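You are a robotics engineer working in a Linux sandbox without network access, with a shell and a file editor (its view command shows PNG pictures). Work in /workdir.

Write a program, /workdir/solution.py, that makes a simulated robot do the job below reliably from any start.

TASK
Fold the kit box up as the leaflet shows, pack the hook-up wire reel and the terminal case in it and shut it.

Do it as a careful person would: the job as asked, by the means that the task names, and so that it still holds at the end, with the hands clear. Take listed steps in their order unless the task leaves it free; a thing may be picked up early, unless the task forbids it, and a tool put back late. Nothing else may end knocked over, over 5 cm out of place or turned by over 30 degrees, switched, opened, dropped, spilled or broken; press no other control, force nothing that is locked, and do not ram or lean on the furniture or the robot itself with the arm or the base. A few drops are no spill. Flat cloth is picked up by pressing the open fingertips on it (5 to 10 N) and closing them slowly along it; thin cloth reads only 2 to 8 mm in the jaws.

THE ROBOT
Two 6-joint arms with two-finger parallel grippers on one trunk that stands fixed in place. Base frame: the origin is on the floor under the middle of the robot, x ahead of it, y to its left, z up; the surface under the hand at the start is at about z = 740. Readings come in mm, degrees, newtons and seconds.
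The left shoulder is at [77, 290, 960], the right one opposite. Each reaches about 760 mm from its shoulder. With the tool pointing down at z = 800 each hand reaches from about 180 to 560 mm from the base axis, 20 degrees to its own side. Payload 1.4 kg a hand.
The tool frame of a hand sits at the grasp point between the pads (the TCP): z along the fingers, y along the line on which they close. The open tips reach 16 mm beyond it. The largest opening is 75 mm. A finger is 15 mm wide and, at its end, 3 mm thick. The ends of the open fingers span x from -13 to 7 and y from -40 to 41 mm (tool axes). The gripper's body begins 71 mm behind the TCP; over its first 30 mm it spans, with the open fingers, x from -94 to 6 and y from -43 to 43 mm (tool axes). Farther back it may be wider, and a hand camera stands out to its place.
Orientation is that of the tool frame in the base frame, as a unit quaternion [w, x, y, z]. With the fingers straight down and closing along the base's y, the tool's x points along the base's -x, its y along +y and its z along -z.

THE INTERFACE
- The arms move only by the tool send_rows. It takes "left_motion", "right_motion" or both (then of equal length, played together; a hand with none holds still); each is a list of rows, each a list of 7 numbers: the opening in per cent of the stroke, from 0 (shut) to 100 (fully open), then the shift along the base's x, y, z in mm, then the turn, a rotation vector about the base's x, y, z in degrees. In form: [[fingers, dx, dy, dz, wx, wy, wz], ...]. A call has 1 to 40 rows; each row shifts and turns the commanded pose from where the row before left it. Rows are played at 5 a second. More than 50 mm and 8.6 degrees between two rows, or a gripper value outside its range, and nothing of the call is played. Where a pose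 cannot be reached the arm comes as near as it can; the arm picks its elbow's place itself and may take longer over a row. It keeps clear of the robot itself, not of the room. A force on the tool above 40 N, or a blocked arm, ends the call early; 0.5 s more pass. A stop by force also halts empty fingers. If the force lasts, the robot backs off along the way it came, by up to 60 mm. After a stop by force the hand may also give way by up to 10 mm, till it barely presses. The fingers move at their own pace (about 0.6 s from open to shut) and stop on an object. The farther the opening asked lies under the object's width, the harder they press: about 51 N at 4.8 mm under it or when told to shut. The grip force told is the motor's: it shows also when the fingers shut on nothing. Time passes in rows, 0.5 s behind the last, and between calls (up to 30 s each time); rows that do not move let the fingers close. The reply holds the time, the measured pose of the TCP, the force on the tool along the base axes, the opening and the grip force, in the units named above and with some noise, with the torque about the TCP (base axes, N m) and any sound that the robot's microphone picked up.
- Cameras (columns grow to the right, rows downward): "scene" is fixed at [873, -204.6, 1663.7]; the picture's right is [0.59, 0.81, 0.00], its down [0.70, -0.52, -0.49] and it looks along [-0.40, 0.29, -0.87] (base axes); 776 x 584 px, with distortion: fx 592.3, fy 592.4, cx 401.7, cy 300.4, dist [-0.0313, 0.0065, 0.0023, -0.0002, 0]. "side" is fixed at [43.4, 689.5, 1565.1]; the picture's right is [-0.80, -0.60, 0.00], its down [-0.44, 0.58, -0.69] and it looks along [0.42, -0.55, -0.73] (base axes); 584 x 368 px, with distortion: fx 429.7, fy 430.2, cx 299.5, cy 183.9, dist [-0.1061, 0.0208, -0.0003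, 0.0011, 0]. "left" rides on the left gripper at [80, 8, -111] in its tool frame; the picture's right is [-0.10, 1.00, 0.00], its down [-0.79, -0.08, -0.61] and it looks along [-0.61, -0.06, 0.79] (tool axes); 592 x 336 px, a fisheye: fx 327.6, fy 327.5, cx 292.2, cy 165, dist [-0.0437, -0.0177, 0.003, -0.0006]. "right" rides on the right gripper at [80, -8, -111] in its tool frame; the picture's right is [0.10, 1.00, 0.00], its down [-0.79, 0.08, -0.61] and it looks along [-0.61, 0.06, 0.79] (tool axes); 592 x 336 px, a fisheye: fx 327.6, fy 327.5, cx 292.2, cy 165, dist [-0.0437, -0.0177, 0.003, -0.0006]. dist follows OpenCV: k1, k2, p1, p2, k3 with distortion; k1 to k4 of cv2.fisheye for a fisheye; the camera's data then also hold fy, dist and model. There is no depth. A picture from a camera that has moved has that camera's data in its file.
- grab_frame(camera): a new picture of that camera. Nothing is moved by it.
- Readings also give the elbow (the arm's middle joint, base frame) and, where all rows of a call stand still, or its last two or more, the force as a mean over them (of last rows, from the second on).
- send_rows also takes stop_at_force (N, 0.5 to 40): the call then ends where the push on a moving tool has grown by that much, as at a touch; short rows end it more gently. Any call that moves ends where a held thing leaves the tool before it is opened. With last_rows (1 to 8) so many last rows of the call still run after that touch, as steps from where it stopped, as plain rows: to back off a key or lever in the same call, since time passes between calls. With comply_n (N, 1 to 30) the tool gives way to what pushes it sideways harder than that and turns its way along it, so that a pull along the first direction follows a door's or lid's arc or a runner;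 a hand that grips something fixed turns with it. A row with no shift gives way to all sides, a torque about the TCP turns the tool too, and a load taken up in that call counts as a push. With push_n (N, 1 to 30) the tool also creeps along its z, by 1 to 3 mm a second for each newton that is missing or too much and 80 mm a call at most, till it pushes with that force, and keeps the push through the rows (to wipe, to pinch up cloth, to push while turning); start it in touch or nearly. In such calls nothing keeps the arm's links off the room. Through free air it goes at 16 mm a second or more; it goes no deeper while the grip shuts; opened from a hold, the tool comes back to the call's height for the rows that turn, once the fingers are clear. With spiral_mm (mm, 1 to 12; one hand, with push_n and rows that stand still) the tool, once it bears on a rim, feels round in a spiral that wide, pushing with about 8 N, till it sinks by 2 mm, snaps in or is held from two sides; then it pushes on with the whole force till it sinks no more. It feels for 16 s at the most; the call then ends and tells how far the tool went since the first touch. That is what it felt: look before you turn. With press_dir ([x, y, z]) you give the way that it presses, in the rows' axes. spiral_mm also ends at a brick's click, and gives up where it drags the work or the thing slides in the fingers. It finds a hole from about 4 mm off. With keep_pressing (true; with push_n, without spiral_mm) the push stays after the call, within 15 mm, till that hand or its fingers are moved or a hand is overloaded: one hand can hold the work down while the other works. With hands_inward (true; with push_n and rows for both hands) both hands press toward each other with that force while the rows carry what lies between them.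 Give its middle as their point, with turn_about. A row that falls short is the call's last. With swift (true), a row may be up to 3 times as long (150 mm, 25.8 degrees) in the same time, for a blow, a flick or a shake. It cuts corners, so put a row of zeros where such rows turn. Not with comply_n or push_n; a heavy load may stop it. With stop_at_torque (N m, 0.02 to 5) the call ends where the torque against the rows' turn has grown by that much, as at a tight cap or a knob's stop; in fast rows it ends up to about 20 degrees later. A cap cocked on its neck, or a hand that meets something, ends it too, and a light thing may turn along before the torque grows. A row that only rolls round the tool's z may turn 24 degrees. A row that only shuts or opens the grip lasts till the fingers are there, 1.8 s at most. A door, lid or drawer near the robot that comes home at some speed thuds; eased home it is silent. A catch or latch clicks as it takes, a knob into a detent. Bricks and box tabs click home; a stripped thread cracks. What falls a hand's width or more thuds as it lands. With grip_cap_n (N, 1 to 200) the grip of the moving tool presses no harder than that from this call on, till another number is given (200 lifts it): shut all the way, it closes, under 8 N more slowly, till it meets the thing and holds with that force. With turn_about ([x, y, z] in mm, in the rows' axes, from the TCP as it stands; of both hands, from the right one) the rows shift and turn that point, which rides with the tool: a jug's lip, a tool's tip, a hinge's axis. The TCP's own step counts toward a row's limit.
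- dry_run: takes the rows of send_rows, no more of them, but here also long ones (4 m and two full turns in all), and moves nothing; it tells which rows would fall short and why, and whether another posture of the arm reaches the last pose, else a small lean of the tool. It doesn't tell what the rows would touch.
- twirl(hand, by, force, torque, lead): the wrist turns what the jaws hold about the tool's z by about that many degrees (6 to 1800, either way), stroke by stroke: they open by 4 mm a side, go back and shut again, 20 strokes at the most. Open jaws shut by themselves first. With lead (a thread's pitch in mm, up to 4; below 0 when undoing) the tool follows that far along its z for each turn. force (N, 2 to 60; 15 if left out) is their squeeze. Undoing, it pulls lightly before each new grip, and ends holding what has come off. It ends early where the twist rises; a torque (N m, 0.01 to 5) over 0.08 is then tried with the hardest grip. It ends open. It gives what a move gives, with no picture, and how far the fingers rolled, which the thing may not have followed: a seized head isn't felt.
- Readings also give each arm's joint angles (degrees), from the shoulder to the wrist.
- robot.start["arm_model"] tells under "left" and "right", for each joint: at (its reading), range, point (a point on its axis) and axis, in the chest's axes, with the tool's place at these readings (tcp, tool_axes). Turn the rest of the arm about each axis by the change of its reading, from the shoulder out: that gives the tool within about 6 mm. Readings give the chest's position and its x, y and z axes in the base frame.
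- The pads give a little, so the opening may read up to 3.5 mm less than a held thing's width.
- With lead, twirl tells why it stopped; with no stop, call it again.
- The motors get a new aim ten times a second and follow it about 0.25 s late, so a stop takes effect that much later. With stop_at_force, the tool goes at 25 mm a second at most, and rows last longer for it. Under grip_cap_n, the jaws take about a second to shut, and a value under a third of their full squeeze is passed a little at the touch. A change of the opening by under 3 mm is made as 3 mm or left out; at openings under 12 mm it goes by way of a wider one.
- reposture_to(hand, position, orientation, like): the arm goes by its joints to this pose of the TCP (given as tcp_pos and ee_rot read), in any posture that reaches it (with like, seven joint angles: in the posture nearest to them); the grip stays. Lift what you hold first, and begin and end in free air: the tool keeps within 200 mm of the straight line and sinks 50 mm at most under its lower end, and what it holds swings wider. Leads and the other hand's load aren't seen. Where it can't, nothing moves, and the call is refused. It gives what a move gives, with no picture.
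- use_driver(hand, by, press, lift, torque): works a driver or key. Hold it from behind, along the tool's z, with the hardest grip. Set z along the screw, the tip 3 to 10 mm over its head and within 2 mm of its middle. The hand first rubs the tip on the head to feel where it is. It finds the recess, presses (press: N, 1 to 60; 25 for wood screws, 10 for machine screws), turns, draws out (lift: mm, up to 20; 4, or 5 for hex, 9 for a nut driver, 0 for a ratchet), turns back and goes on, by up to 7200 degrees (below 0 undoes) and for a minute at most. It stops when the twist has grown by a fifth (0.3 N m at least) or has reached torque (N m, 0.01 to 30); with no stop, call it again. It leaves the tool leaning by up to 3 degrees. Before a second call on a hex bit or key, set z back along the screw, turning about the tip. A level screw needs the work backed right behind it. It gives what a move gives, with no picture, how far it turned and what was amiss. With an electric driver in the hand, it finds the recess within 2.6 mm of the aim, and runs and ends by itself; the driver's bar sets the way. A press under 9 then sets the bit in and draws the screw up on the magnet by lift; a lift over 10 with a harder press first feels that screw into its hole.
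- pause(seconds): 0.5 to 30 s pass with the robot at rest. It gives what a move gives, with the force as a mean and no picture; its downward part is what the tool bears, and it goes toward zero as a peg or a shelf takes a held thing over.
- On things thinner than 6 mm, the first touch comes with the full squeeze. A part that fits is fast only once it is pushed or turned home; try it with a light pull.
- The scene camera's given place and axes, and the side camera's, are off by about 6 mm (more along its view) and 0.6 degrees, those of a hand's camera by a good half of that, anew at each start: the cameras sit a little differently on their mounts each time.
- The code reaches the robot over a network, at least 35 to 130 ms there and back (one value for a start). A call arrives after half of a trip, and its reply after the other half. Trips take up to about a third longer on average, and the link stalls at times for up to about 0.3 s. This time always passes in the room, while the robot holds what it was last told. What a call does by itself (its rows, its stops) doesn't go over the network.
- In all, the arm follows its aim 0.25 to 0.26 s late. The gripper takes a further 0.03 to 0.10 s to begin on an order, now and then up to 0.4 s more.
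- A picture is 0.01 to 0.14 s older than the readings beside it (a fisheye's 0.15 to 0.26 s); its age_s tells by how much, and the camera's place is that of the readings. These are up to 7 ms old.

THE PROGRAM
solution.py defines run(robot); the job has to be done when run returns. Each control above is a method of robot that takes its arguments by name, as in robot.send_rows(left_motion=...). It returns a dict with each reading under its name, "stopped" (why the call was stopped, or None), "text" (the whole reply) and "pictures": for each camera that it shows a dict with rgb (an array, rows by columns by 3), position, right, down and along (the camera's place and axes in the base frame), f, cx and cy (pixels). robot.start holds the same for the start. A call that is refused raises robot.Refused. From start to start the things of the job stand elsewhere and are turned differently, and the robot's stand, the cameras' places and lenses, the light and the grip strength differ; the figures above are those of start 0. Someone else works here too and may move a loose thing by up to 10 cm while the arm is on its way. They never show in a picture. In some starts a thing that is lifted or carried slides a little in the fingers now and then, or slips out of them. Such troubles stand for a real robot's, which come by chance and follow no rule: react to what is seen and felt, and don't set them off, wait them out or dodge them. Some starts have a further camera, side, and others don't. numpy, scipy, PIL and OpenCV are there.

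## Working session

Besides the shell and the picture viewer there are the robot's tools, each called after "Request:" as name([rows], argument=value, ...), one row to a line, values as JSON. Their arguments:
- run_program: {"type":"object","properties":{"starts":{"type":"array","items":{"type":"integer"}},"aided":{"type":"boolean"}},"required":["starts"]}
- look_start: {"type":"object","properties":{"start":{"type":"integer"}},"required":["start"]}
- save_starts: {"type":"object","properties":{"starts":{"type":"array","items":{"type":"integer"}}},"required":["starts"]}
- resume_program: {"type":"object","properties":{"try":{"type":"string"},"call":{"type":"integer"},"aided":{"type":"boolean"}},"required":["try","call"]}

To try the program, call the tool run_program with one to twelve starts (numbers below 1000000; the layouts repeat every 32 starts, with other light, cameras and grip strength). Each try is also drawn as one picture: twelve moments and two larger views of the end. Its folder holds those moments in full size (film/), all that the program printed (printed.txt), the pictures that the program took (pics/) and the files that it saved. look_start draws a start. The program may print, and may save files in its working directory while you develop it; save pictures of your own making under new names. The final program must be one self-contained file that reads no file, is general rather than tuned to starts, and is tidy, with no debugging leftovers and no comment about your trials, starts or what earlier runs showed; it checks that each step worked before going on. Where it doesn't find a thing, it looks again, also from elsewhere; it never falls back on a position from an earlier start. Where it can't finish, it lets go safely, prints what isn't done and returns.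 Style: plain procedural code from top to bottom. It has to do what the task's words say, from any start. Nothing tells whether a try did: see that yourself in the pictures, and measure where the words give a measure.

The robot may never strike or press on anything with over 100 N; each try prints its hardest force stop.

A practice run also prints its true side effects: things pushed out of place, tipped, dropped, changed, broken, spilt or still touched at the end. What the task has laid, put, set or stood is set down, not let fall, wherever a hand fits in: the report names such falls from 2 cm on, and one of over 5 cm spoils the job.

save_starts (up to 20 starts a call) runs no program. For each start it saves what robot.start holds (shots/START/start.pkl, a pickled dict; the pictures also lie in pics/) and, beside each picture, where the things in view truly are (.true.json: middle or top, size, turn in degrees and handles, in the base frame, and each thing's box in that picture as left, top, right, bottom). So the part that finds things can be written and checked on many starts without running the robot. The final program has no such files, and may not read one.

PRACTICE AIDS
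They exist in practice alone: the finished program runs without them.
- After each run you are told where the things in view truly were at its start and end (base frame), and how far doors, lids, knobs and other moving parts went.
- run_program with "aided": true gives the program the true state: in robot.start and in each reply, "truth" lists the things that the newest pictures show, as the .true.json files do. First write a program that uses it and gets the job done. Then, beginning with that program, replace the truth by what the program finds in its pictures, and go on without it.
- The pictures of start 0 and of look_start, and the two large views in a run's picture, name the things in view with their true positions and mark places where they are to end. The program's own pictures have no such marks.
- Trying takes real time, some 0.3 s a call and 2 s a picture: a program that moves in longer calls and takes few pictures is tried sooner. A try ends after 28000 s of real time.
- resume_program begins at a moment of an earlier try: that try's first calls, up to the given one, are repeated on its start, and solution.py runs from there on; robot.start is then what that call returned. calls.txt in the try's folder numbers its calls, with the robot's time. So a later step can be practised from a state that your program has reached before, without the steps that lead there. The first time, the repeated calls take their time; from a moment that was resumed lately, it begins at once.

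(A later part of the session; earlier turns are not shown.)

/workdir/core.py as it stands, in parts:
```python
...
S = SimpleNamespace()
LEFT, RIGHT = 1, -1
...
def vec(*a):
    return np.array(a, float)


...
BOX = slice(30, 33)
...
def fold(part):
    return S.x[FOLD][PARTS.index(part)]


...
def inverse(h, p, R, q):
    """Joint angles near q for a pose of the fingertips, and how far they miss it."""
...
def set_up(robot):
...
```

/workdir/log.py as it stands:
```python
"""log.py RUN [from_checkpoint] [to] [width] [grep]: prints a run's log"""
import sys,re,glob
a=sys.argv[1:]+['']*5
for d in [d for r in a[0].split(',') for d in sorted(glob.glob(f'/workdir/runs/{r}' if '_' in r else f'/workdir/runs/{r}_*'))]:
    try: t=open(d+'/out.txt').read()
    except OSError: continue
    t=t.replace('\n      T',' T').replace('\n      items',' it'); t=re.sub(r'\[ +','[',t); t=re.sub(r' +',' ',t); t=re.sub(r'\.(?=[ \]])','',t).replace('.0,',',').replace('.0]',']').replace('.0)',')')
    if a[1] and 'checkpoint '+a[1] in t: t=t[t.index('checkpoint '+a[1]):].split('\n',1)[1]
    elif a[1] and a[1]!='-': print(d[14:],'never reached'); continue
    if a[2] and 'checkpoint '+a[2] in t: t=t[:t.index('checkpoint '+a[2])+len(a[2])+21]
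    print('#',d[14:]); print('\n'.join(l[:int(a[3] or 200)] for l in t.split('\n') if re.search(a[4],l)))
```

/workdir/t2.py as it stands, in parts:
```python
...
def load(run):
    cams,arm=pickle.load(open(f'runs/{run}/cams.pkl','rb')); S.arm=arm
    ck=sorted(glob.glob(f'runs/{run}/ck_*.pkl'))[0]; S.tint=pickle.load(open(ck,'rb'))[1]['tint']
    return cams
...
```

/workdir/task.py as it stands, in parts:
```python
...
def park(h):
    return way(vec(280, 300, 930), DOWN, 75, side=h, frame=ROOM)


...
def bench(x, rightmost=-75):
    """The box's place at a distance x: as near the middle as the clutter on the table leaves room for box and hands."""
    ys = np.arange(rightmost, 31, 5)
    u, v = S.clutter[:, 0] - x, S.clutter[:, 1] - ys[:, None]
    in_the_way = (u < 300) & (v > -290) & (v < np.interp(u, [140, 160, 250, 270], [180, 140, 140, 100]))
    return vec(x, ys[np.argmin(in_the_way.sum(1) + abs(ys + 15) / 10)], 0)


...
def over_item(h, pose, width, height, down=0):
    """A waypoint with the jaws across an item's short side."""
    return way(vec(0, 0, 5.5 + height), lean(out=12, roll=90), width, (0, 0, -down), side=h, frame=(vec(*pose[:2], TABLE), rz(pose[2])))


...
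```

```bash
cd /workdir && cp task.py old/task_068.py && cp core.py old/core_068.py && cat t8.py; echo ----; cat t11.py; echo ----; cat study.py; echo; cat sm.py; cat lg.sh
```

```text
import pickle
from task import *
class F: start=pickle.load(open('/workdir/shots/0/start.pkl','rb'))
set_up(F())
for bx in ((460,-77,0),(470,-90,0),(420,-15,0)):
  for v in (0,-40,40):
    S.x[BOX]=bx
    for z in (110,52,22):
        p,R,*_=way(vec(-62.5,v,z),lean(out=15),0)
        q,m=inverse(LEFT,p,R,S.arm[1].q); P=joint_frames(1,q)[2]
        print(bx,v,z,q.round(),round(m,1),round(np.linalg.norm(P[3]-P[1])),np.minimum(q-S.arm[1].range[:,0],S.arm[1].range[:,1]-q).min().round())
----
import pickle,glob,numpy as np,shots
for n in range(32):
    try: T=shots.load(n)
    except Exception as e: continue
    print(n,*[(k[:4],[int(v) for v in T[k]['centre'][:2]],int(T[k]['yaw']+90)) for k in('kit box','hook-up wire reel','terminal case') if k in T],end=' | ' if n%2==0 else '\n')
----
"""offline: nominal pipeline at a bench -> reach, gaps, hand clouds"""
import sys,pickle,traceback
import core,task,clear,shots
from core import *
np.set_printoptions(precision=0,suppress=True,linewidth=200)
class Fake:
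    start=pickle.load(open('/workdir/shots/0/start.pkl','rb'))
    def send_rows(s,**kw): return s.start
    pause=reposture_to=send_rows
rows0=core.rows_to; G=SimpleNamespace(lines=len(sys.argv)>3,aside=None)
def where(): return ([0]+[f.lineno for f in traceback.extract_stack() if f.filename.endswith("task.py")])[-1]
def rows(h,*a):
    try: r=rows0(h,*a)
    except Setback:
        G.bad.add((G.step,NAME[h][0],where())); return np.zeros(7)
    q,miss=inverse(h,*S.arm[h].sent,S.arm[h].q); G.cm[h]=q
    if miss>2: G.bad.add((G.step,NAME[h][0],'cmd',where()))
    G.log.append((G.step+(f":{where()}" if G.lines else ""),h,dict(G.cm),{k:(S.arm[k].q.copy(),S.arm[k].width) for k in NAME},np.r_[S.x[30:]])); return r
rj0=core.read_joints; core.rows_to=rows; core.read_joints=lambda h: S.arm[h].q if hasattr(S.arm[h],"q") else rj0(h)
task.look=task.picture=lambda *a,**k: None; task.find_fingertips=lambda c: True; task.check=lambda *a: None
task.width_of=lambda h: 6; task.lag=lambda h: np.zeros(3); task.view_box0=task.view_box
task.seek_item=lambda name,cams,mid,*a: vec(*mid)
from dev import job_names
Fake.start['text']='heard: click'
def simulate(n,first='survey',last=None):
    T=shots.load(n); set_up(Fake()); b=T['kit box']; S.x[BOX]=*b['centre'][:2],b['yaw']+90
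    P=grid((450,760,10),(-380,220,10),(TABLE,TABLE,1)); L=(P-[*STANDS[n][:2],TABLE])@rz(STANDS[n][2]); S.clutter=P[(L[:,0]>0)&(L[:,1]>0)]
    S.item={k:vec(*T[k]['centre'][:2],(T[k]['yaw']+90)*(k==task.CASE)) for k in (task.REEL,task.CASE)}
    G.bad=set(); G.log=[]; G.cm={h:S.arm[h].q for h in NAME}; G.step='park'
    move({h:[task.park(h)] for h in NAME}); G.log=[]
    names=job_names(task.JOB)
    for G.step,(_,f,*args) in list(zip(names,task.JOB))[names.index(first):names.index(last)+1 if last else None]:
        if G.step!='map_table': f(*args)
        if G.step=='clear_itemcase': G.aside=list(S.item.values())
    return G
def report(G,every=6):
    out={}
    for step,h,cm,tr,x in G.log[::every]:
        C={k:clear.cloud(k,cm[k],tr[k][1]) for k in NAME}; c=C[h]
        d=np.hypot(np.maximum(c[:,0]-150,0),np.maximum(c[:,2]-850,0))-c[:,3]+20*(c[:,4]>=2)
        m=np.minimum(cm[h]-S.arm[h].range[:,0],S.arm[h].range[:,1]-cm[h])
        P=joint_frames(h,cm[h])[2]; ext=np.linalg.norm(P[3]-P[1])
        new=[clear.gap(C[1],C[-1])[0],round(d.min()),(round(m.min()),NAME[h][0],int(m.argmin())+1),(-round(ext),NAME[h][0])]
        out[step]=[min(a,b) for a,b in zip(out.get(step,new),new)]
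    return out
STANDS=pickle.load(open('stands.pkl','rb')); STANDS.update({5:vec(650,265,3),14:vec(755,190,16),24:vec(615,230,16),27:vec(650,150,8),28:vec(500,170,10)})
def stand_gap(P,st):
    L=(P[:,:3]-[*st[:2],TABLE])@rz(st[2]); d,s,z=L.T
    face=-d*cos(30.7)+z*sin(30.7); back=(d-175)*0.995+z*0.1
    return np.hypot(np.maximum(-s,0),np.hypot(np.maximum(np.maximum(face,back),0),np.maximum(z-252,0)))+np.minimum(0,np.maximum(np.maximum(face,back),np.maximum(-s,z-252)))-P[:,3]
def clouds(G,every=5,hand=LEFT):
    out={}
    for step,h,cm,tr,x in G.log[::every]:
        c=clear.cloud(hand,*tr[hand])[::3,:4]; Rs,ts=panel_frames(x[3:])
        B=np.vstack([np.c_[p[3],np.zeros(len(p[3]))]@Rs[k].T+ts[k] for k,p in enumerate(PANELS.values())])@rz(x[2]).T+[*x[:2],TABLE]
        out.setdefault(step,[]).append(np.r_[c,np.c_[B,np.zeros(len(B))]])
    return {k:np.vstack(v) for k,v in out.items()}
if __name__=='__main__':
    for n in eval(sys.argv[1]):
        G=simulate(n,last=sys.argv[2] if len(sys.argv)>2 else None); o=[]
        R=report(G,7); C=clouds(G); CR=clouds(G,5,RIGHT)
        for k,P in C.items():
            g,pl,lim,ext=R.get(k,(99,99,(99,),(0,))); st=stand_gap(P,STANDS[n]).min()
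            bad=[f'gap{g}']*(g<38)+[f'plat{pl}']*(pl<45)+[f'lim{lim}']*(lim[0]<12)+[f'ext{ext}']*(ext[0]<-495)+[f'stand{st:.0f}']*int(st<15)
            if k.split(':')[0] not in('survey','clear_itemreel','clear_itemcase','packreel','packcase','shut_lid','finish') and G.aside:
                Q=np.r_[P,CR[k]]
                d=min((np.hypot(np.maximum(np.linalg.norm(Q[:,:2]-p[:2],axis=1)-33,0),np.maximum(Q[:,2]-758,0))-Q[:,3]).min() for p in G.aside)
                bad+=[f'item{d:.0f}']*int(d<15)
            if bad: o.append(k+':'+','.join(bad))
        print(n,task.bench(345)[1],task.bench(440)[1],sorted(G.bad),*o,flush=True)

"""sm.py RUN: summary of a batch"""
import sys,glob,re
for d in sorted(glob.glob(f'/workdir/runs/{sys.argv[1]}*')):
    try: t=open(d+'/out.txt').read()
    except OSError: continue
    print('#',d[14:],re.findall('checkpoint (.*)',t)[-1:])
    L=t.split('\n'); ck=''
    for i,l in enumerate(L):
        if 'checkpoint' in l: ck=l.split()[2]
        if re.search('SETBACK|FAILED|!!|withdraw',l) and 'heard: click' not in l: print('  after',ck,l[:230])
    print('  end',re.sub(r'\.0\b','',L[-2].strip())[:250])
#!/bin/bash
# lg.sh RUN from to width [drop-regex of look fields]
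python3 /workdir/log.py "$1" "$2" "$3" 999 "$6" | sed -E "s/ (${5:-ls|rs|lfe|rfe|fw|wt|iw|lbe|rbe})=[-0-9.]+(~[0-9]+\/[-0-9.?]+)?//g; s/np.float64//g; s/(\.[0-9])[0-9]{4,}/\1/g" | cut -c1-${4:-250}
```

```bash
cd /workdir && python3 t11.py; cat > t12.py <<'E'
import pickle
from task import *
np.set_printoptions(precision=0,suppress=True,linewidth=200)
class F: start=pickle.load(open('/workdir/shots/0/start.pkl','rb'))
set_up(F())
print(S.arm[1].range.T, S.arm[-1].range.T)
h=LEFT
q0,_=inverse(h,*park(h)[:2],S.arm[h].q); print(q0)
for xy in ((398,388),(299,383),(441,265),(400,200)):
  for t in range(-45,226,15):
    out=[]
    for z in (120,0):
        q=q0; p0,R0=park(h)[:2]
        for tt in np.linspace(-90,t,12):
            p,R,*_=over_item(h,vec(*xy,tt),75,z)
            q,m=inverse(h,p,R,q)
        mg=np.minimum(q-S.arm[h].range[:,0],S.arm[h].range[:,1]-q)
        out.append(f'{q} m{m:.0f} lim{mg.min():.0f}@{mg.argmin()}')
    print(xy,t,*out)
E
python3 t12.py | head -60
```

```text
0 ('kit ', [400, -46], -13) ('hook', [387, -248], -38) ('term', [378, 189], -7) | 1 ('kit ', [411, -123], -34) ('hook', [291, -289], -2) ('term', [315, 158], -10)
2 ('kit ', [427, -41], 26) ('hook', [312, -229], 1) ('term', [331, 216], 1) | 3 ('kit ', [396, 21], 16) ('hook', [307, -210], -13) ('term', [303, 244], 35)
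4 ('kit ', [457, -38], -17) ('hook', [452, -239], -11) ('term', [416, 273], 20) | 5 ('kit ', [433, 45], -13) ('hook', [353, -128], -5) ('term', [318, 271], 9)
6 ('kit ', [322, -133], -5) ('hook', [344, -319], 6) ('term', [335, 183], 27) | 7 ('kit ', [488, -53], -25) ('hook', [367, -246], -17) ('term', [396, 218], -6)
8 ('kit ', [358, -81], 5) ('hook', [370, -334], 14) ('term', [393, 171], 16) | 9 ('kit ', [466, 83], -19) ('hook', [391, -109], -5) ('term', [397, 383], 2)
10 ('kit ', [432, 89], 35) ('hook', [287, -124], -3) ('term', [299, 383], 17) | 11 ('kit ', [335, -8], -26) ('hook', [314, -240], 9) ('term', [296, 277], -27)
12 ('kit ', [443, -77], 11) ('hook', [390, -268], 3) ('term', [394, 233], -16) | 13 ('kit ', [452, -3], 26) ('hook', [389, -223], -15) ('term', [405, 258], -14)
14 ('kit ', [489, 126], 20) ('hook', [389, -149], 16) ('term', [351, 279], -21) | 15 ('kit ', [420, -47], -16) ('hook', [369, -232], 18) ('term', [379, 193], -27)
16 ('kit ', [353, 162], -9) ('hook', [313, -76], 32) ('term', [327, 367], 9) | 17 ('kit ', [465, -31], -20) ('hook', [380, -242], -30) ('term', [358, 195], 15)
18 ('kit ', [414, -38], -13) ('hook', [304, -292], -36) ('term', [326, 179], 4) | 19 ('kit ', [436, -34], 9) ('hook', [320, -275], 28) ('term', [303, 196], -14)
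20 ('kit ', [452, -39], 16) ('hook', [367, -229], -5) ('term', [364, 194], 8) | 21 ('kit ', [377, -117], 34) ('hook', [311, -328], 3) ('term', [310, 181], -10)
22 ('kit ', [358, 83], -16) ('hook', [303, -191], -13) ('term', [343, 294], -1) | 23 ('kit ', [440, -22], -27) ('hook', [419, -236], 12) ('term', [441, 265], 24)
24 ('kit ', [358, 115], -17) ('hook', [303, -188], 16) ('term', [301, 315], 5) | 25 ('kit ', [444, 25], -25) ('hook', [361, -179], 7) ('term', [386, 272], -19)
26 ('kit ', [413, 110], 1) ('hook', [328, -179], -5) ('term', [303, 286], 10) | 27 ('kit ', [397, -43], 40) ('hook', [379, -276], 12) ('term', [382, 205], -6)
28 ('kit ', [363, -56], -10) ('hook', [360, -267], 7) ('term', [391, 222], -29) | 29 ('kit ', [343, 55], -25) ('hook', [337, -143], -23) ('term', [302, 286], 13)
30 ('kit ', [344, 39], -32) ('hook', [293, -147], -15) ('term', [292, 307], -32) | 31 ('kit ', [424, 14], -13) ('hook', [290, -246], -21) ('term', [311, 224], 4)
[[-148.  -88.    2.  -88.    2. -118.]
 [ 173.  118.  175.   88.  178.  118.]] [[-148.  -88.    2.  -88.    2. -118.]
 [ 173.  118.  175.   88.  178.  118.]]
[  0.  -1. 114.  68.  90.   0.]
(398, 388) -45 [ -14.   22.  100.   68.   84. -150.] m0 lim-32@5 [ -14.   35.  111.   44.   84. -150.] m0 lim-32@5
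(398, 388) -30 [ -14.   22.  100.   66.   81. -135.] m0 lim-17@5 [ -14.   35.  111.   42.   81. -135.] m0 lim-17@5
(398, 388) -15 [ -14.   21.  101.   64.   79. -119.] m0 lim-1@5 [ -14.   34.  112.   39.   79. -119.] m0 lim-1@5
(398, 388) 0 [ -14.   21.  102.   61.   78. -104.] m0 lim14@5 [ -14.   34.  113.   36.   78. -104.] m0 lim14@5
(398, 388) 15 [-14.  20. 103.  57.  78. -89.] m0 lim29@5 [-14.  34. 114.  33.  78. -89.] m0 lim29@5
(398, 388) 30 [-14.  19. 103.  54.  78. -73.] m0 lim34@3 [-14.  33. 114.  29.  78. -73.] m0 lim45@5
(398, 388) 45 [-14.  19. 104.  51.  80. -58.] m0 lim37@3 [-14.  33. 115.  26.  80. -58.] m0 lim60@5
(398, 388) 60 [-14.  19. 105.  48.  82. -43.] m0 lim40@3 [-14.  32. 116.  23.  82. -43.] m0 lim59@2
(398, 388) 75 [-14.  18. 105.  46.  84. -29.] m0 lim42@3 [-14.  32. 116.  21.  84. -29.] m0 lim59@2
(398, 388) 90 [-14.  18. 105.  45.  87. -14.] m0 lim43@3 [-14.  32. 116.  20.  87. -14.] m0 lim59@2
(398, 388) 105 [-15.  18. 106.  44.  90.   0.] m0 lim44@3 [-15.  32. 117.  19.  90.   0.] m0 lim58@2
(398, 388) 120 [-15.  18. 105.  45.  93.  15.] m0 lim43@3 [-15.  32. 116.  20.  93.  15.] m0 lim59@2
(398, 388) 135 [-15.  18. 105.  46.  96.  29.] m0 lim42@3 [-15.  32. 116.  21.  96.  29.] m0 lim59@2
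(398, 388) 150 [-15.  19. 105.  48.  98.  44.] m0 lim40@3 [-15.  32. 116.  23.  98.  44.] m0 lim59@2
(398, 388) 165 [-15.  19. 104.  51. 100.  59.] m0 lim37@3 [-15.  33. 115.  26. 100.  59.] m0 lim59@5
(398, 388) 180 [-15.  19. 103.  54. 102.  74.] m0 lim34@3 [-15.  33. 114.  29. 102.  74.] m0 lim44@5
(398, 388) 195 [-15.  20. 103.  57. 102.  90.] m0 lim28@5 [-15.  34. 114.  33. 102.  90.] m0 lim28@5
(398, 388) 210 [-15.  21. 102.  61. 102. 105.] m0 lim13@5 [-15.  34. 113.  36. 102. 105.] m0 lim13@5
(398, 388) 225 [-15.  21. 101.  64. 100. 120.] m0 lim-2@5 [-15.  34. 112.  39. 100. 120.] m0 lim-2@5
(299, 383) -45 [ -19.    2.  125.   64.   85. -154.] m0 lim-36@5 [ -19.   20.  137.   34.   85. -154.] m0 lim-36@5
(299, 383) -30 [ -18.    2.  125.   62.   82. -139.] m0 lim-21@5 [ -18.   20.  137.   32.   82. -139.] m0 lim-21@5
(299, 383) -15 [ -18.    1.  125.   60.   80. -124.] m0 lim-6@5 [ -18.   20.  138.   30.   80. -124.] m0 lim-6@5
(299, 383) 0 [ -18.    1.  126.   57.   79. -108.] m0 lim10@5 [ -18.   19.  138.   26.   79. -108.] m0 lim10@5
(299, 383) 15 [-18.   0. 126.  54.  78. -93.] m0 lim25@5 [-18.  19. 139.  23.  78. -93.] m0 lim25@5
(299, 383) 30 [-18.  -0. 127.  51.  78. -78.] m0 lim37@3 [-18.  18. 140.  20.  78. -78.] m0 lim35@2
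(299, 383) 45 [-18.  -1. 127.  48.  79. -63.] m0 lim40@3 [-18.  18. 140.  16.  79. -63.] m0 lim35@2
(299, 383) 60 [-18.  -1. 128.  45.  81. -48.] m0 lim43@3 [-18.  18. 141.  14.  81. -48.] m0 lim34@2
(299, 383) 75 [-18.  -2. 128.  43.  83. -33.] m0 lim45@3 [-18.  17. 141.  11.  83. -33.] m0 lim34@2
(299, 383) 90 [-19.  -2. 129.  42.  86. -18.] m0 lim46@3 [-19.  17. 141.  10.  86. -18.] m0 lim34@2
(299, 383) 105 [-19.  -2. 129.  41.  89.  -4.] m0 lim46@2 [-19.  17. 142.   9.  89.  -4.] m0 lim33@2
(299, 383) 120 [-19.  -2. 129.  41.  92.  10.] m0 lim46@2 [-19.  17. 142.   9.  92.  10.] m0 lim33@2
(299, 383) 135 [-20.  -2. 129.  42.  95.  25.] m0 lim46@3 [-20.  17. 141.  10.  95.  25.] m0 lim34@2
(299, 383) 150 [-20.  -2. 128.  44.  98.  40.] m0 lim44@3 [-20.  17. 141.  12.  98.  40.] m0 lim34@2
(299, 383) 165 [-20.  -1. 128.  47. 100.  54.] m0 lim41@3 [-20.  18. 141.  15. 100.  54.] m0 lim34@2
(299, 383) 180 [-20.  -1. 127.  49. 101.  69.] m0 lim39@3 [-20.  18. 140.  18. 101.  69.] m0 lim35@2
(299, 383) 195 [-20.  -0. 127.  52. 102.  85.] m0 lim33@5 [-20.  18. 139.  21. 102.  85.] m0 lim33@5
(299, 383) 210 [-20.   0. 126.  56. 102. 100.] m0 lim18@5 [-20.  19. 139.  25. 102. 100.] m0 lim18@5
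(299, 383) 225 [-20.   1. 125.  59. 101. 115.] m0 lim3@5 [-20.  19. 138.  28. 101. 115.] m0 lim3@5
(441, 265) -45 [   6.   28.   90.   69.   81. -130.] m0 lim-12@5 [   6.   40.  101.   46.   81. -130.] m0 lim-12@5
(441, 265) -30 [   6.   28.   91.   66.   79. -114.] m0 lim4@5 [   6.   40.  102.   43.   79. -114.] m0 lim4@5
(441, 265) -15 [  6.  27.  92.  63.  78. -99.] m0 lim19@5 [  6.  39. 103.  40.  78. -99.] m0 lim19@5
(441, 265) 0 [  6.  27.  93.  59.  78. -84.] m0 lim29@3 [  6.  39. 104.  36.  78. -84.] m0 lim34@5
(441, 265) 15 [  6.  26.  94.  56.  79. -69.] m0 lim32@3 [  6.  38. 105.  32.  79. -69.] m0 lim49@5
(441, 265) 30 [  6.  26.  94.  53.  80. -53.] m0 lim35@3 [  6.  38. 105.  29.  80. -53.] m0 lim59@3
(441, 265) 45 [  6.  25.  95.  50.  82. -39.] m0 lim38@3 [  6.  38. 106.  27.  82. -39.] m0 lim61@3
(441, 265) 60 [  6.  25.  96.  48.  85. -24.] m0 lim40@3 [  6.  38. 107.  25.  85. -24.] m0 lim63@3
(441, 265) 75 [ 5. 25. 96. 47. 88. -9.] m0 lim41@3 [  5.  38. 107.  24.  88.  -9.] m0 lim64@3
(441, 265) 90 [ 5. 25. 96. 47. 91.  5.] m0 lim41@3 [  5.  38. 107.  24.  91.   5.] m0 lim64@3
(441, 265) 105 [ 5. 25. 96. 48. 94. 20.] m0 lim40@3 [  5.  38. 107.  24.  94.  20.] m0 lim64@3
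(441, 265) 120 [ 5. 25. 95. 50. 97. 34.] m0 lim38@3 [  5.  38. 106.  26.  97.  34.] m0 lim62@3
(441, 265) 135 [ 5. 26. 95. 52. 99. 49.] m0 lim36@3 [  5.  38. 106.  28.  99.  49.] m0 lim60@3
(441, 265) 150 [  5.  26.  94.  55. 101.  64.] m0 lim33@3 [  5.  38. 105.  31. 101.  64.] m0 lim54@5
(441, 265) 165 [  5.  27.  93.  58. 102.  79.] m0 lim30@3 [  5.  39. 104.  35. 102.  79.] m0 lim39@5
(441, 265) 180 [  5.  27.  92.  62. 102.  95.] m0 lim23@5 [  5.  39. 103.  38. 102.  95.] m0 lim23@5
(441, 265) 195 [  5.  28.  91.  65. 101. 110.] m0 lim8@5 [  5.  40. 102.  42. 101. 110.] m0 lim8@5
(441, 265) 210 [  5.  28.  91.  68. 100. 125.] m0 lim-7@5 [  5.  40. 102.  45. 100. 125.] m0 lim-7@5
```

```bash
cd /workdir; ls runs/066_start41; cat runs/066_start41/printed.txt | tail -5
```

```text
calls.txt
cams.pkl
ck_clear_itemreel.pkl
ck_find_blank.pkl
ck_map_table.pkl
ck_survey.pkl
film
film.png
out.txt
pics
printed.txt
solution.py
```

```bash
cd /workdir && for n in 36 40 42 44 47 48 49 50; do echo "# $n"; grep -E "checkpoint" runs/066_start$n/out.txt | awk '{printf "%s:%s ", $3, $5}'; echo; done | cut -c1-600; python3 - <<'E'
import pickle,glob,numpy as np,sys
sys.path.insert(0,'/workdir')
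np.set_printoptions(precision=0,suppress=True,linewidth=200)
import task,core
from core import *
for name in 'centre_blank fold_sideL fold_sideR fold_earRb fold_earLb shift_tray425 fold_earRf fold_earLf tip_tray lock_front crease_lid fold_wingL fold_wingR fold_flap'.split():
    o=[];A=[]
    for f in sorted(glob.glob(f'runs/066_start*/ck_{name}.pkl')):
        n,st,T,tn=pickle.load(open(f,'rb')); vars(S).update(st)
        x={'shift_tray425':425,'fold_earRf':425,'fold_earLf':425,'tip_tray':448,'lock_front':448,'crease_lid':375,'fold_wingL':375,'fold_wingR':375,'fold_flap':408}.get(name,345)
        o.append(S.x[BOX]-task.bench(x,{375:-55,408:-25}.get(x,-75))); A.append([fold(p) for p in ('left side','right side','left back ear','right back ear','left front ear','right front ear','front wall')])
    o=np.array(o);A=np.array(A); print(name,o.min(0),o.max(0),'seen min',A.min(0))
E
```

```text
# 36
find_blank:8 survey:25 map_table:31 clear_itemreel:47 clear_itemcase:63 centre_blank:88 fold_sideL:122 fold_sideR:156 fold_earRb:170 fold_earLb:184 shift_tray425:192 fold_earRf:206 fold_earLf:220 tip_tray:231 lock_front:270 crease_lid:302 fold_wingL:332 fold_wingR:359 fold_flap:383 packreel:398 packcase:417 shut_lid:453 finish:455 
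# 40
find_blank:8 survey:25 map_table:31 clear_itemreel:47 clear_itemcase:63 centre_blank:73 fold_sideL:107 fold_sideR:141 fold_earRb:155 fold_earLb:169 shift_tray425:177 fold_earRf:191 fold_earLf:205 tip_tray:216 lock_front:257 crease_lid:289 fold_wingL:319 fold_wingR:350 fold_flap:374 packreel:389 packcase:404 shut_lid:440 finish:442 
# 42
find_blank:8 survey:25 map_table:31 clear_itemreel:47 clear_itemcase:47 centre_blank:82 fold_sideL:116 fold_sideR:150 fold_earRb:164 fold_earLb:178 shift_tray425:186 fold_earRf:200 fold_earLf:214 tip_tray:225 lock_front:266 crease_lid:298 fold_wingL:328 fold_wingR:355 fold_flap:379 packreel:394 packcase:409 shut_lid:445 finish:447 
# 44
find_blank:8 survey:25 map_table:31 clear_itemreel:47 clear_itemcase:63 centre_blank:83 fold_sideL:117 fold_sideR:151 fold_earRb:165 fold_earLb:179 shift_tray425:187 fold_earRf:201 fold_earLf:215 tip_tray:226 lock_front:271 crease_lid:303 fold_wingL:330 fold_wingR:362 fold_flap:389 packreel:408 packcase:423 shut_lid:445 finish:447 
# 47
find_blank:8 survey:25 map_table:31 clear_itemreel:47 clear_itemcase:63 centre_blank:78 fold_sideL:112 fold_sideR:146 fold_earRb:160 fold_earLb:174 shift_tray425:182 fold_earRf:196 fold_earLf:210 tip_tray:221 lock_front:262 crease_lid:294 fold_wingL:321 fold_wingR:348 fold_flap:372 packreel:387 packcase:402 shut_lid:424 finish:426 
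# 48
find_blank:8 survey:25 map_table:31 clear_itemreel:47 clear_itemcase:47 centre_blank:72 fold_sideL:106 fold_sideR:140 fold_earRb:154 fold_earLb:168 shift_tray425:176 fold_earRf:190 fold_earLf:204 tip_tray:215 lock_front:252 crease_lid:284 fold_wingL:311 fold_wingR:338 fold_flap:362 packreel:377 packcase:392 shut_lid:414 finish:416 
# 49
find_blank:8 survey:25 map_table:31 clear_itemreel:47 clear_itemcase:63 centre_blank:93 fold_sideL:127 fold_sideR:161 fold_earRb:175 fold_earLb:189 shift_tray425:197 fold_earRf:211 fold_earLf:225 tip_tray:236 lock_front:275 crease_lid:307 fold_wingL:334 fold_wingR:361 fold_flap:385 packreel:400 packcase:415 shut_lid:451 finish:453 
# 50
find_blank:8 survey:25 map_table:31 clear_itemreel:47 clear_itemcase:47 centre_blank:62 fold_sideL:96 fold_sideR:130 fold_earRb:144 fold_earLb:158 shift_tray425:166 fold_earRf:180 fold_earLf:194 tip_tray:205 lock_front:244 crease_lid:276 fold_wingL:306 fold_wingR:333 fold_flap:360 packreel:375 packcase:390 shut_lid:426 finish:428 
centre_blank [-3. -6. -4.] [5. 6. 4.] seen min [-0. -0.  0.  0.  0. -0. -0.]
fold_sideL [-4. -6. -4.] [3. 6. 1.] seen min [87. -0. -7.  0. -8.  0. -0.]
fold_sideR [-6. -7. -4.] [3. 5. 2.] seen min [86. 85. -8. -8. -8. -8. -0.]
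fold_earRb [-5. -8. -4.] [3. 5. 1.] seen min [86. 85. -8. 85. -9. -8. -0.]
fold_earLb [-4. -7. -4.] [3. 6. 1.] seen min [86. 85. 84. 84. -8. -8. -0.]
shift_tray425 [-1. -2. -1.] [3. 3. 0.] seen min [86. 85. 83. 84. -8. -8. -0.]
fold_earRf [-1. -4. -0.] [ 3. -0.  2.] seen min [86. 85. 83. 84. -8. 84. -0.]
fold_earLf [-3. -2. -1.] [2. 4. 1.] seen min [86. 85. 83. 84. 88. 84. -0.]
tip_tray [-3. -2. -1.] [ 7.  7. -1.] seen min [86. 85. 83. 84. 88. 84. 18.]
lock_front [ 5. -5. -6.] [73.  3. -1.] seen min [89. 88. 83. 83. 87. 86. 90.]
crease_lid [-13.  -8.  -2.] [-3. -4.  0.] seen min [89. 88. 83. 83. 87. 86. 90.]
fold_wingL [-5. -4. -1.] [-1.  3.  0.] seen min [89. 88. 83. 83. 87. 86. 90.]
fold_wingR [-5. -6. -1.] [0. 3. 1.] seen min [90. 88. 83. 83. 87. 86. 90.]
fold_flap [-6. -4. -3.] [3. 5. 0.] seen min [90. 88. 83. 83. 87. 86. 90.]
```

```bash
cd /workdir && python3 - <<'E'
import pickle,glob,numpy as np,sys
sys.path.insert(0,'/workdir')
np.set_printoptions(precision=0,suppress=True,linewidth=200)
import task,core
from core import *
for f in sorted(glob.glob(f'runs/066_start*/ck_lock_front.pkl')):
    n,st,T,tn=pickle.load(open(f,'rb')); vars(S).update(st)
    print(f,S.x[BOX]-task.bench(448),S.x[BOX])
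E
./lg.sh 066_start44 tip_tray lock_front 170 xx | head -70
```

```text
runs/066_start36/ck_lock_front.pkl [ 5. -4. -1.] [453. -19.  -1.]
runs/066_start40/ck_lock_front.pkl [ 5. -4. -1.] [453. -54.  -1.]
runs/066_start42/ck_lock_front.pkl [ 6. -2. -1.] [454.  -2.  -1.]
runs/066_start43/ck_lock_front.pkl [73.  3. -6.] [521. -12.  -6.]
runs/066_start44/ck_lock_front.pkl [11. -4. -1.] [459. -19.  -1.]
runs/066_start46/ck_lock_front.pkl [ 9. -5. -2.] [457. -20.  -2.]
runs/066_start47/ck_lock_front.pkl [ 6. -2. -1.] [454. -22.  -1.]
runs/066_start48/ck_lock_front.pkl [ 6. -4. -1.] [454. -14.  -1.]
runs/066_start49/ck_lock_front.pkl [ 8.  1. -1.] [456. -14.  -1.]
runs/066_start50/ck_lock_front.pkl [ 5. -5. -1.] [453. -75.  -1.]
# 066_start44
[231] (88, 8, 8, 2.7, 26) l: tip[-76.4 23.7 79.4] lag[0.5 1.7 -1.8] F[-4.2 1.5 0.8] w25.3 T bw=0.1 fw=90.6 iw=7.9 lfe=91.1 rfe=91.0 rs=84.2 wt=10.3 box=(454, -12, 741, 0,
[233] (90, 35, 12, 4.2) l: tip[-68.6 23.1 67.3] lag[0.6 1.1 -2.8] F[-2.7 -0.1 3.2] w51.4 T fw=91.7 iw=12.9 lfe=104.4 rfe=105.2 wt=39.5
[235] (90, 68, 19, 4.2, 52, 3) l: tip[-61.5 21.7 51.7] lag[-1.5 -0.3 1.9] F[-4.6 2.2 8.9] w51.6 T iw=24.2 lfe=102.9 rfe=103.1 wt=60.6
[237] back 0 l: tip[-60.2 22.8 48.7] lag[-4.1 0.8 9.4] F[-4.6 2.1 13.5] w51.6 T iw=42.3 lfe=101.8 rfe=102.0 wt=53.8
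[239] back 12 l: tip[-62.2 20.6 48.1] lag[6 -1.4 8.7] F[1.7 0.1 7.5] w51.8 T iw=45.2 ls=84.8
[241] back -2 l: tip[-61.1 22.9 45.9] lag[-6.9 0.9 6.6] F[-4.4 3.1 11.9] w51.4 T iw=51.8 lfe=100.5 rfe=100.7 rs=85.4 wt=52.5
[243] back 18 l: tip[-69.3 20.7 40.4] lag[4.9 -1.3 1 ] F[3.3 -0.1 4.8] w51.9 T fw=85.1 iw=55.7 lfe=89.0 ls=86.8 rfe=89.0 rs=86.7 wt=66.6
[245] down l: tip[-70.3 22.9 21.3] lag[-9.9 0.9 -5.2] F[0.8 0 2.9] w40.6 T fw=88.7 iw=63.3 ls=89.8 rs=89.8 wt=95.6
[249] deep l: tip[-57.6 24.4 12.9] lag[-7.1 2.4 -1.1] F[0.1 -0.9 4 ] w34.9 T iw=55.0 lfe=89.7 wt=93.4 box=(452, -13, 741, 0, 0)
[252] squeezed l: tip[-59.7 22.8 13.4] lag[3.3 0.8 -0.6] F[-0.1 -0.4 -0.7] w8.8 T bw=-0.8 fw=89.8 iw=107.1 lbe=85.5 ls=88.5 rbe=86.7 rs=88.5 wt=73.1 box=(462, -15, 742, -
[254] down 17 T box=(461, -15, 742, -1, 1)
[256] down 21 T iw=105.6 wt=74.7
[258] !! ['heard: click, click']
[258] down 25 T iw=100.1 wt=80.4
[264] look r 141/270 off0.00 box [459.3 -17.8 -1.4] err [-1.7 -2.8 -0.4] ls=89~1/88.7 rs=88~0/88.7 lfe=90~1/89.6 rfe=89~1/89.6 fw=89~1/89.5 wt=80~3/80.0 iw=100~3/99.0
[266] pressed T iw=90.8 wt=88.4 box=(461, -15, 742, -1, 0)
[267] pressed r: tip[-63.7 -0.9 49.9] lag[-1.2 -0.9 -2.1] F[-1.2 -0.6 24.4] w0.0
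[270] look l 226/283 off0.00 box [459.8 -17.5 -1 ] err [-1.2 -2.5 0 ] lfe=89~1/89.6 rfe=89~1/89.6 lbe=84~0/85.5 fw=90~1/89.4 wt=90~1/88.5 iw=90~1/90.6
[271] look r 229/284 off0.00 box [458.9 -18.9 -1.3] err [-2.1 -3.9 -0.3] lfe=89~1/89.6 rfe=88~1/89.6 lbe=84~0/85.5 fw=90~1/89.4 wt=90~1/88.5 iw=90~1/90.6
== checkpoint lock_front call 271 
```

```bash
cd /workdir && for k in '(88, 8, 8' '(90, 35, 12' '(90, 68, 19' ' tipped' ' down l'; do echo "== $k"; grep -F "$k" runs/06[3-6]_start*/out.txt | sed -E 's/runs\/([0-9]+)_start([0-9]+).*lag(\[[^]]*\]).*/\2:\3/; s/ +/ /g' | tr '\n' ' '; echo; done
```

```text
== (88, 8, 8
33:[ 1.1 -0.4 -0.3] 34:[ 2.4 1.9 -1.1] 35:[ 1.8 1.4 -0.5] 38:[ 3.5 0.9 -0.7] 39:[ 1.9 1. -2.2] 36:[-3.6 0.7 -4.3] 40:[-1.7 2.4 -2.8] 42:[ 0.1 1.8 -2.3] 43:[-5.4 0.6 -4.3] 43:[ 1.1 1.9 -1.7] 43:[ 2.7 2.7 -3.6] 44:[ 0.5 1.7 -1.8] 46:[ 2. 1.3 -1.6] 47:[ 1. 0.1 -0.5] 48:[ 0.7 3.4 -1.1] 49:[ 0.7 0.7 -1.1] 50:[ 2.1 2.4 -1.2] 
== (90, 35, 12
33:[ 1.4 -1.1 0.9] 34:[ 2.2 1.6 -2.1] 35:[ 2.5 1.6 -0.8] 38:[ 3.6 -0.1 -0.4] 39:[ 2. -0.2 -2.1] 36:[-2.9 0.6 -2.7] 40:[ 0.3 1.9 -1.6] 42:[ 2.1 1.4 -2.9] 43:[ -2.1 6.8 -10.2] 43:[ 1.6 1.3 -0.7] 43:[ 6.2 3. -4. ] 44:[ 0.6 1.1 -2.8] 46:[ 2.5 0.9 -1.7] 47:[ 2.4 -0.3 -1.9] 48:[ 1. 2.4 -0.1] 49:[ 1.9 -0. -2.3] 50:[ 1.5 1.7 -1.3] 
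== (90, 68, 19
33:[ 2.1 -2.3 -0.1] 34:[ 1.5 1.2 -2.6] 35:[2.3 0.9 0.5] 38:[ 3.2 -1.5 3.2] 39:[ 0.4 -1.4 1.6] 36:[-3.4 0.1 -0.9] 40:[-1.1 0.9 2.4] 42:[0.3 0.1 2.1] 43:[-24.7 16.4 -20.9] 43:[ 1.9 -0.3 6.5] 43:[ 2.5 3.4 -3.5] 44:[-1.5 -0.3 1.9] 46:[1.9 0.1 0.9] 47:[ 0.8 -1.4 1.6] 48:[1.9 1.6 1.5] 49:[ 1.1 -1.6 -1.5] 50:[1.2 0.9 2. ] 
==  tipped
33:[3.2 1.6 1.2] 34:[ 0.8 1.2 -0.4] 35:[2.9 2.4 1.6] 38:[ 2.1 -1.3 -0.9] 39:[ 2.2 3.1 -1.5] 36:[2.3 1. 1.4] 40:[2.8 3.3 3.2] 42:[4. 2.5 0.2] 43:[-20.2 -12.8 -16.8] 44:[ 1.9 0.9 -0.7] 46:[-1.2 1.9 -0.3] 47:[2.5 3. 3.2] 48:[0.9 1.7 2.1] 49:[3.3 3.6 1. ] 50:[ 2.9 -0.7 1.9] 
==  down l
33:[-2.6 -2. 2. ] 34:[-3.8 1.2 -0.4] 35:[-5.3 2.1 -2.3] 38:[-2. -1.7 -0.3] 39:[-5.8 0.1 -3.5] 36:[-7.4 0.7 -2.1] 40:[-8.3 2.1 -4.3] 42:[-6.7 2.2 -4.5] 43:[-29.1 18.5 -15.3] 43:[ 8.7 -1.5 28.2] 43:[-5.6 3.5 -6. ] 44:[-9.9 0.9 -5.2] 46:[-8.5 2.2 -6.2] 47:[-8.6 -0.5 -2.8] 48:[-5.6 2.4 -2.1] 49:[-3.9 -1.5 0.1] 50:[-4.9 2. -2.2] 
```

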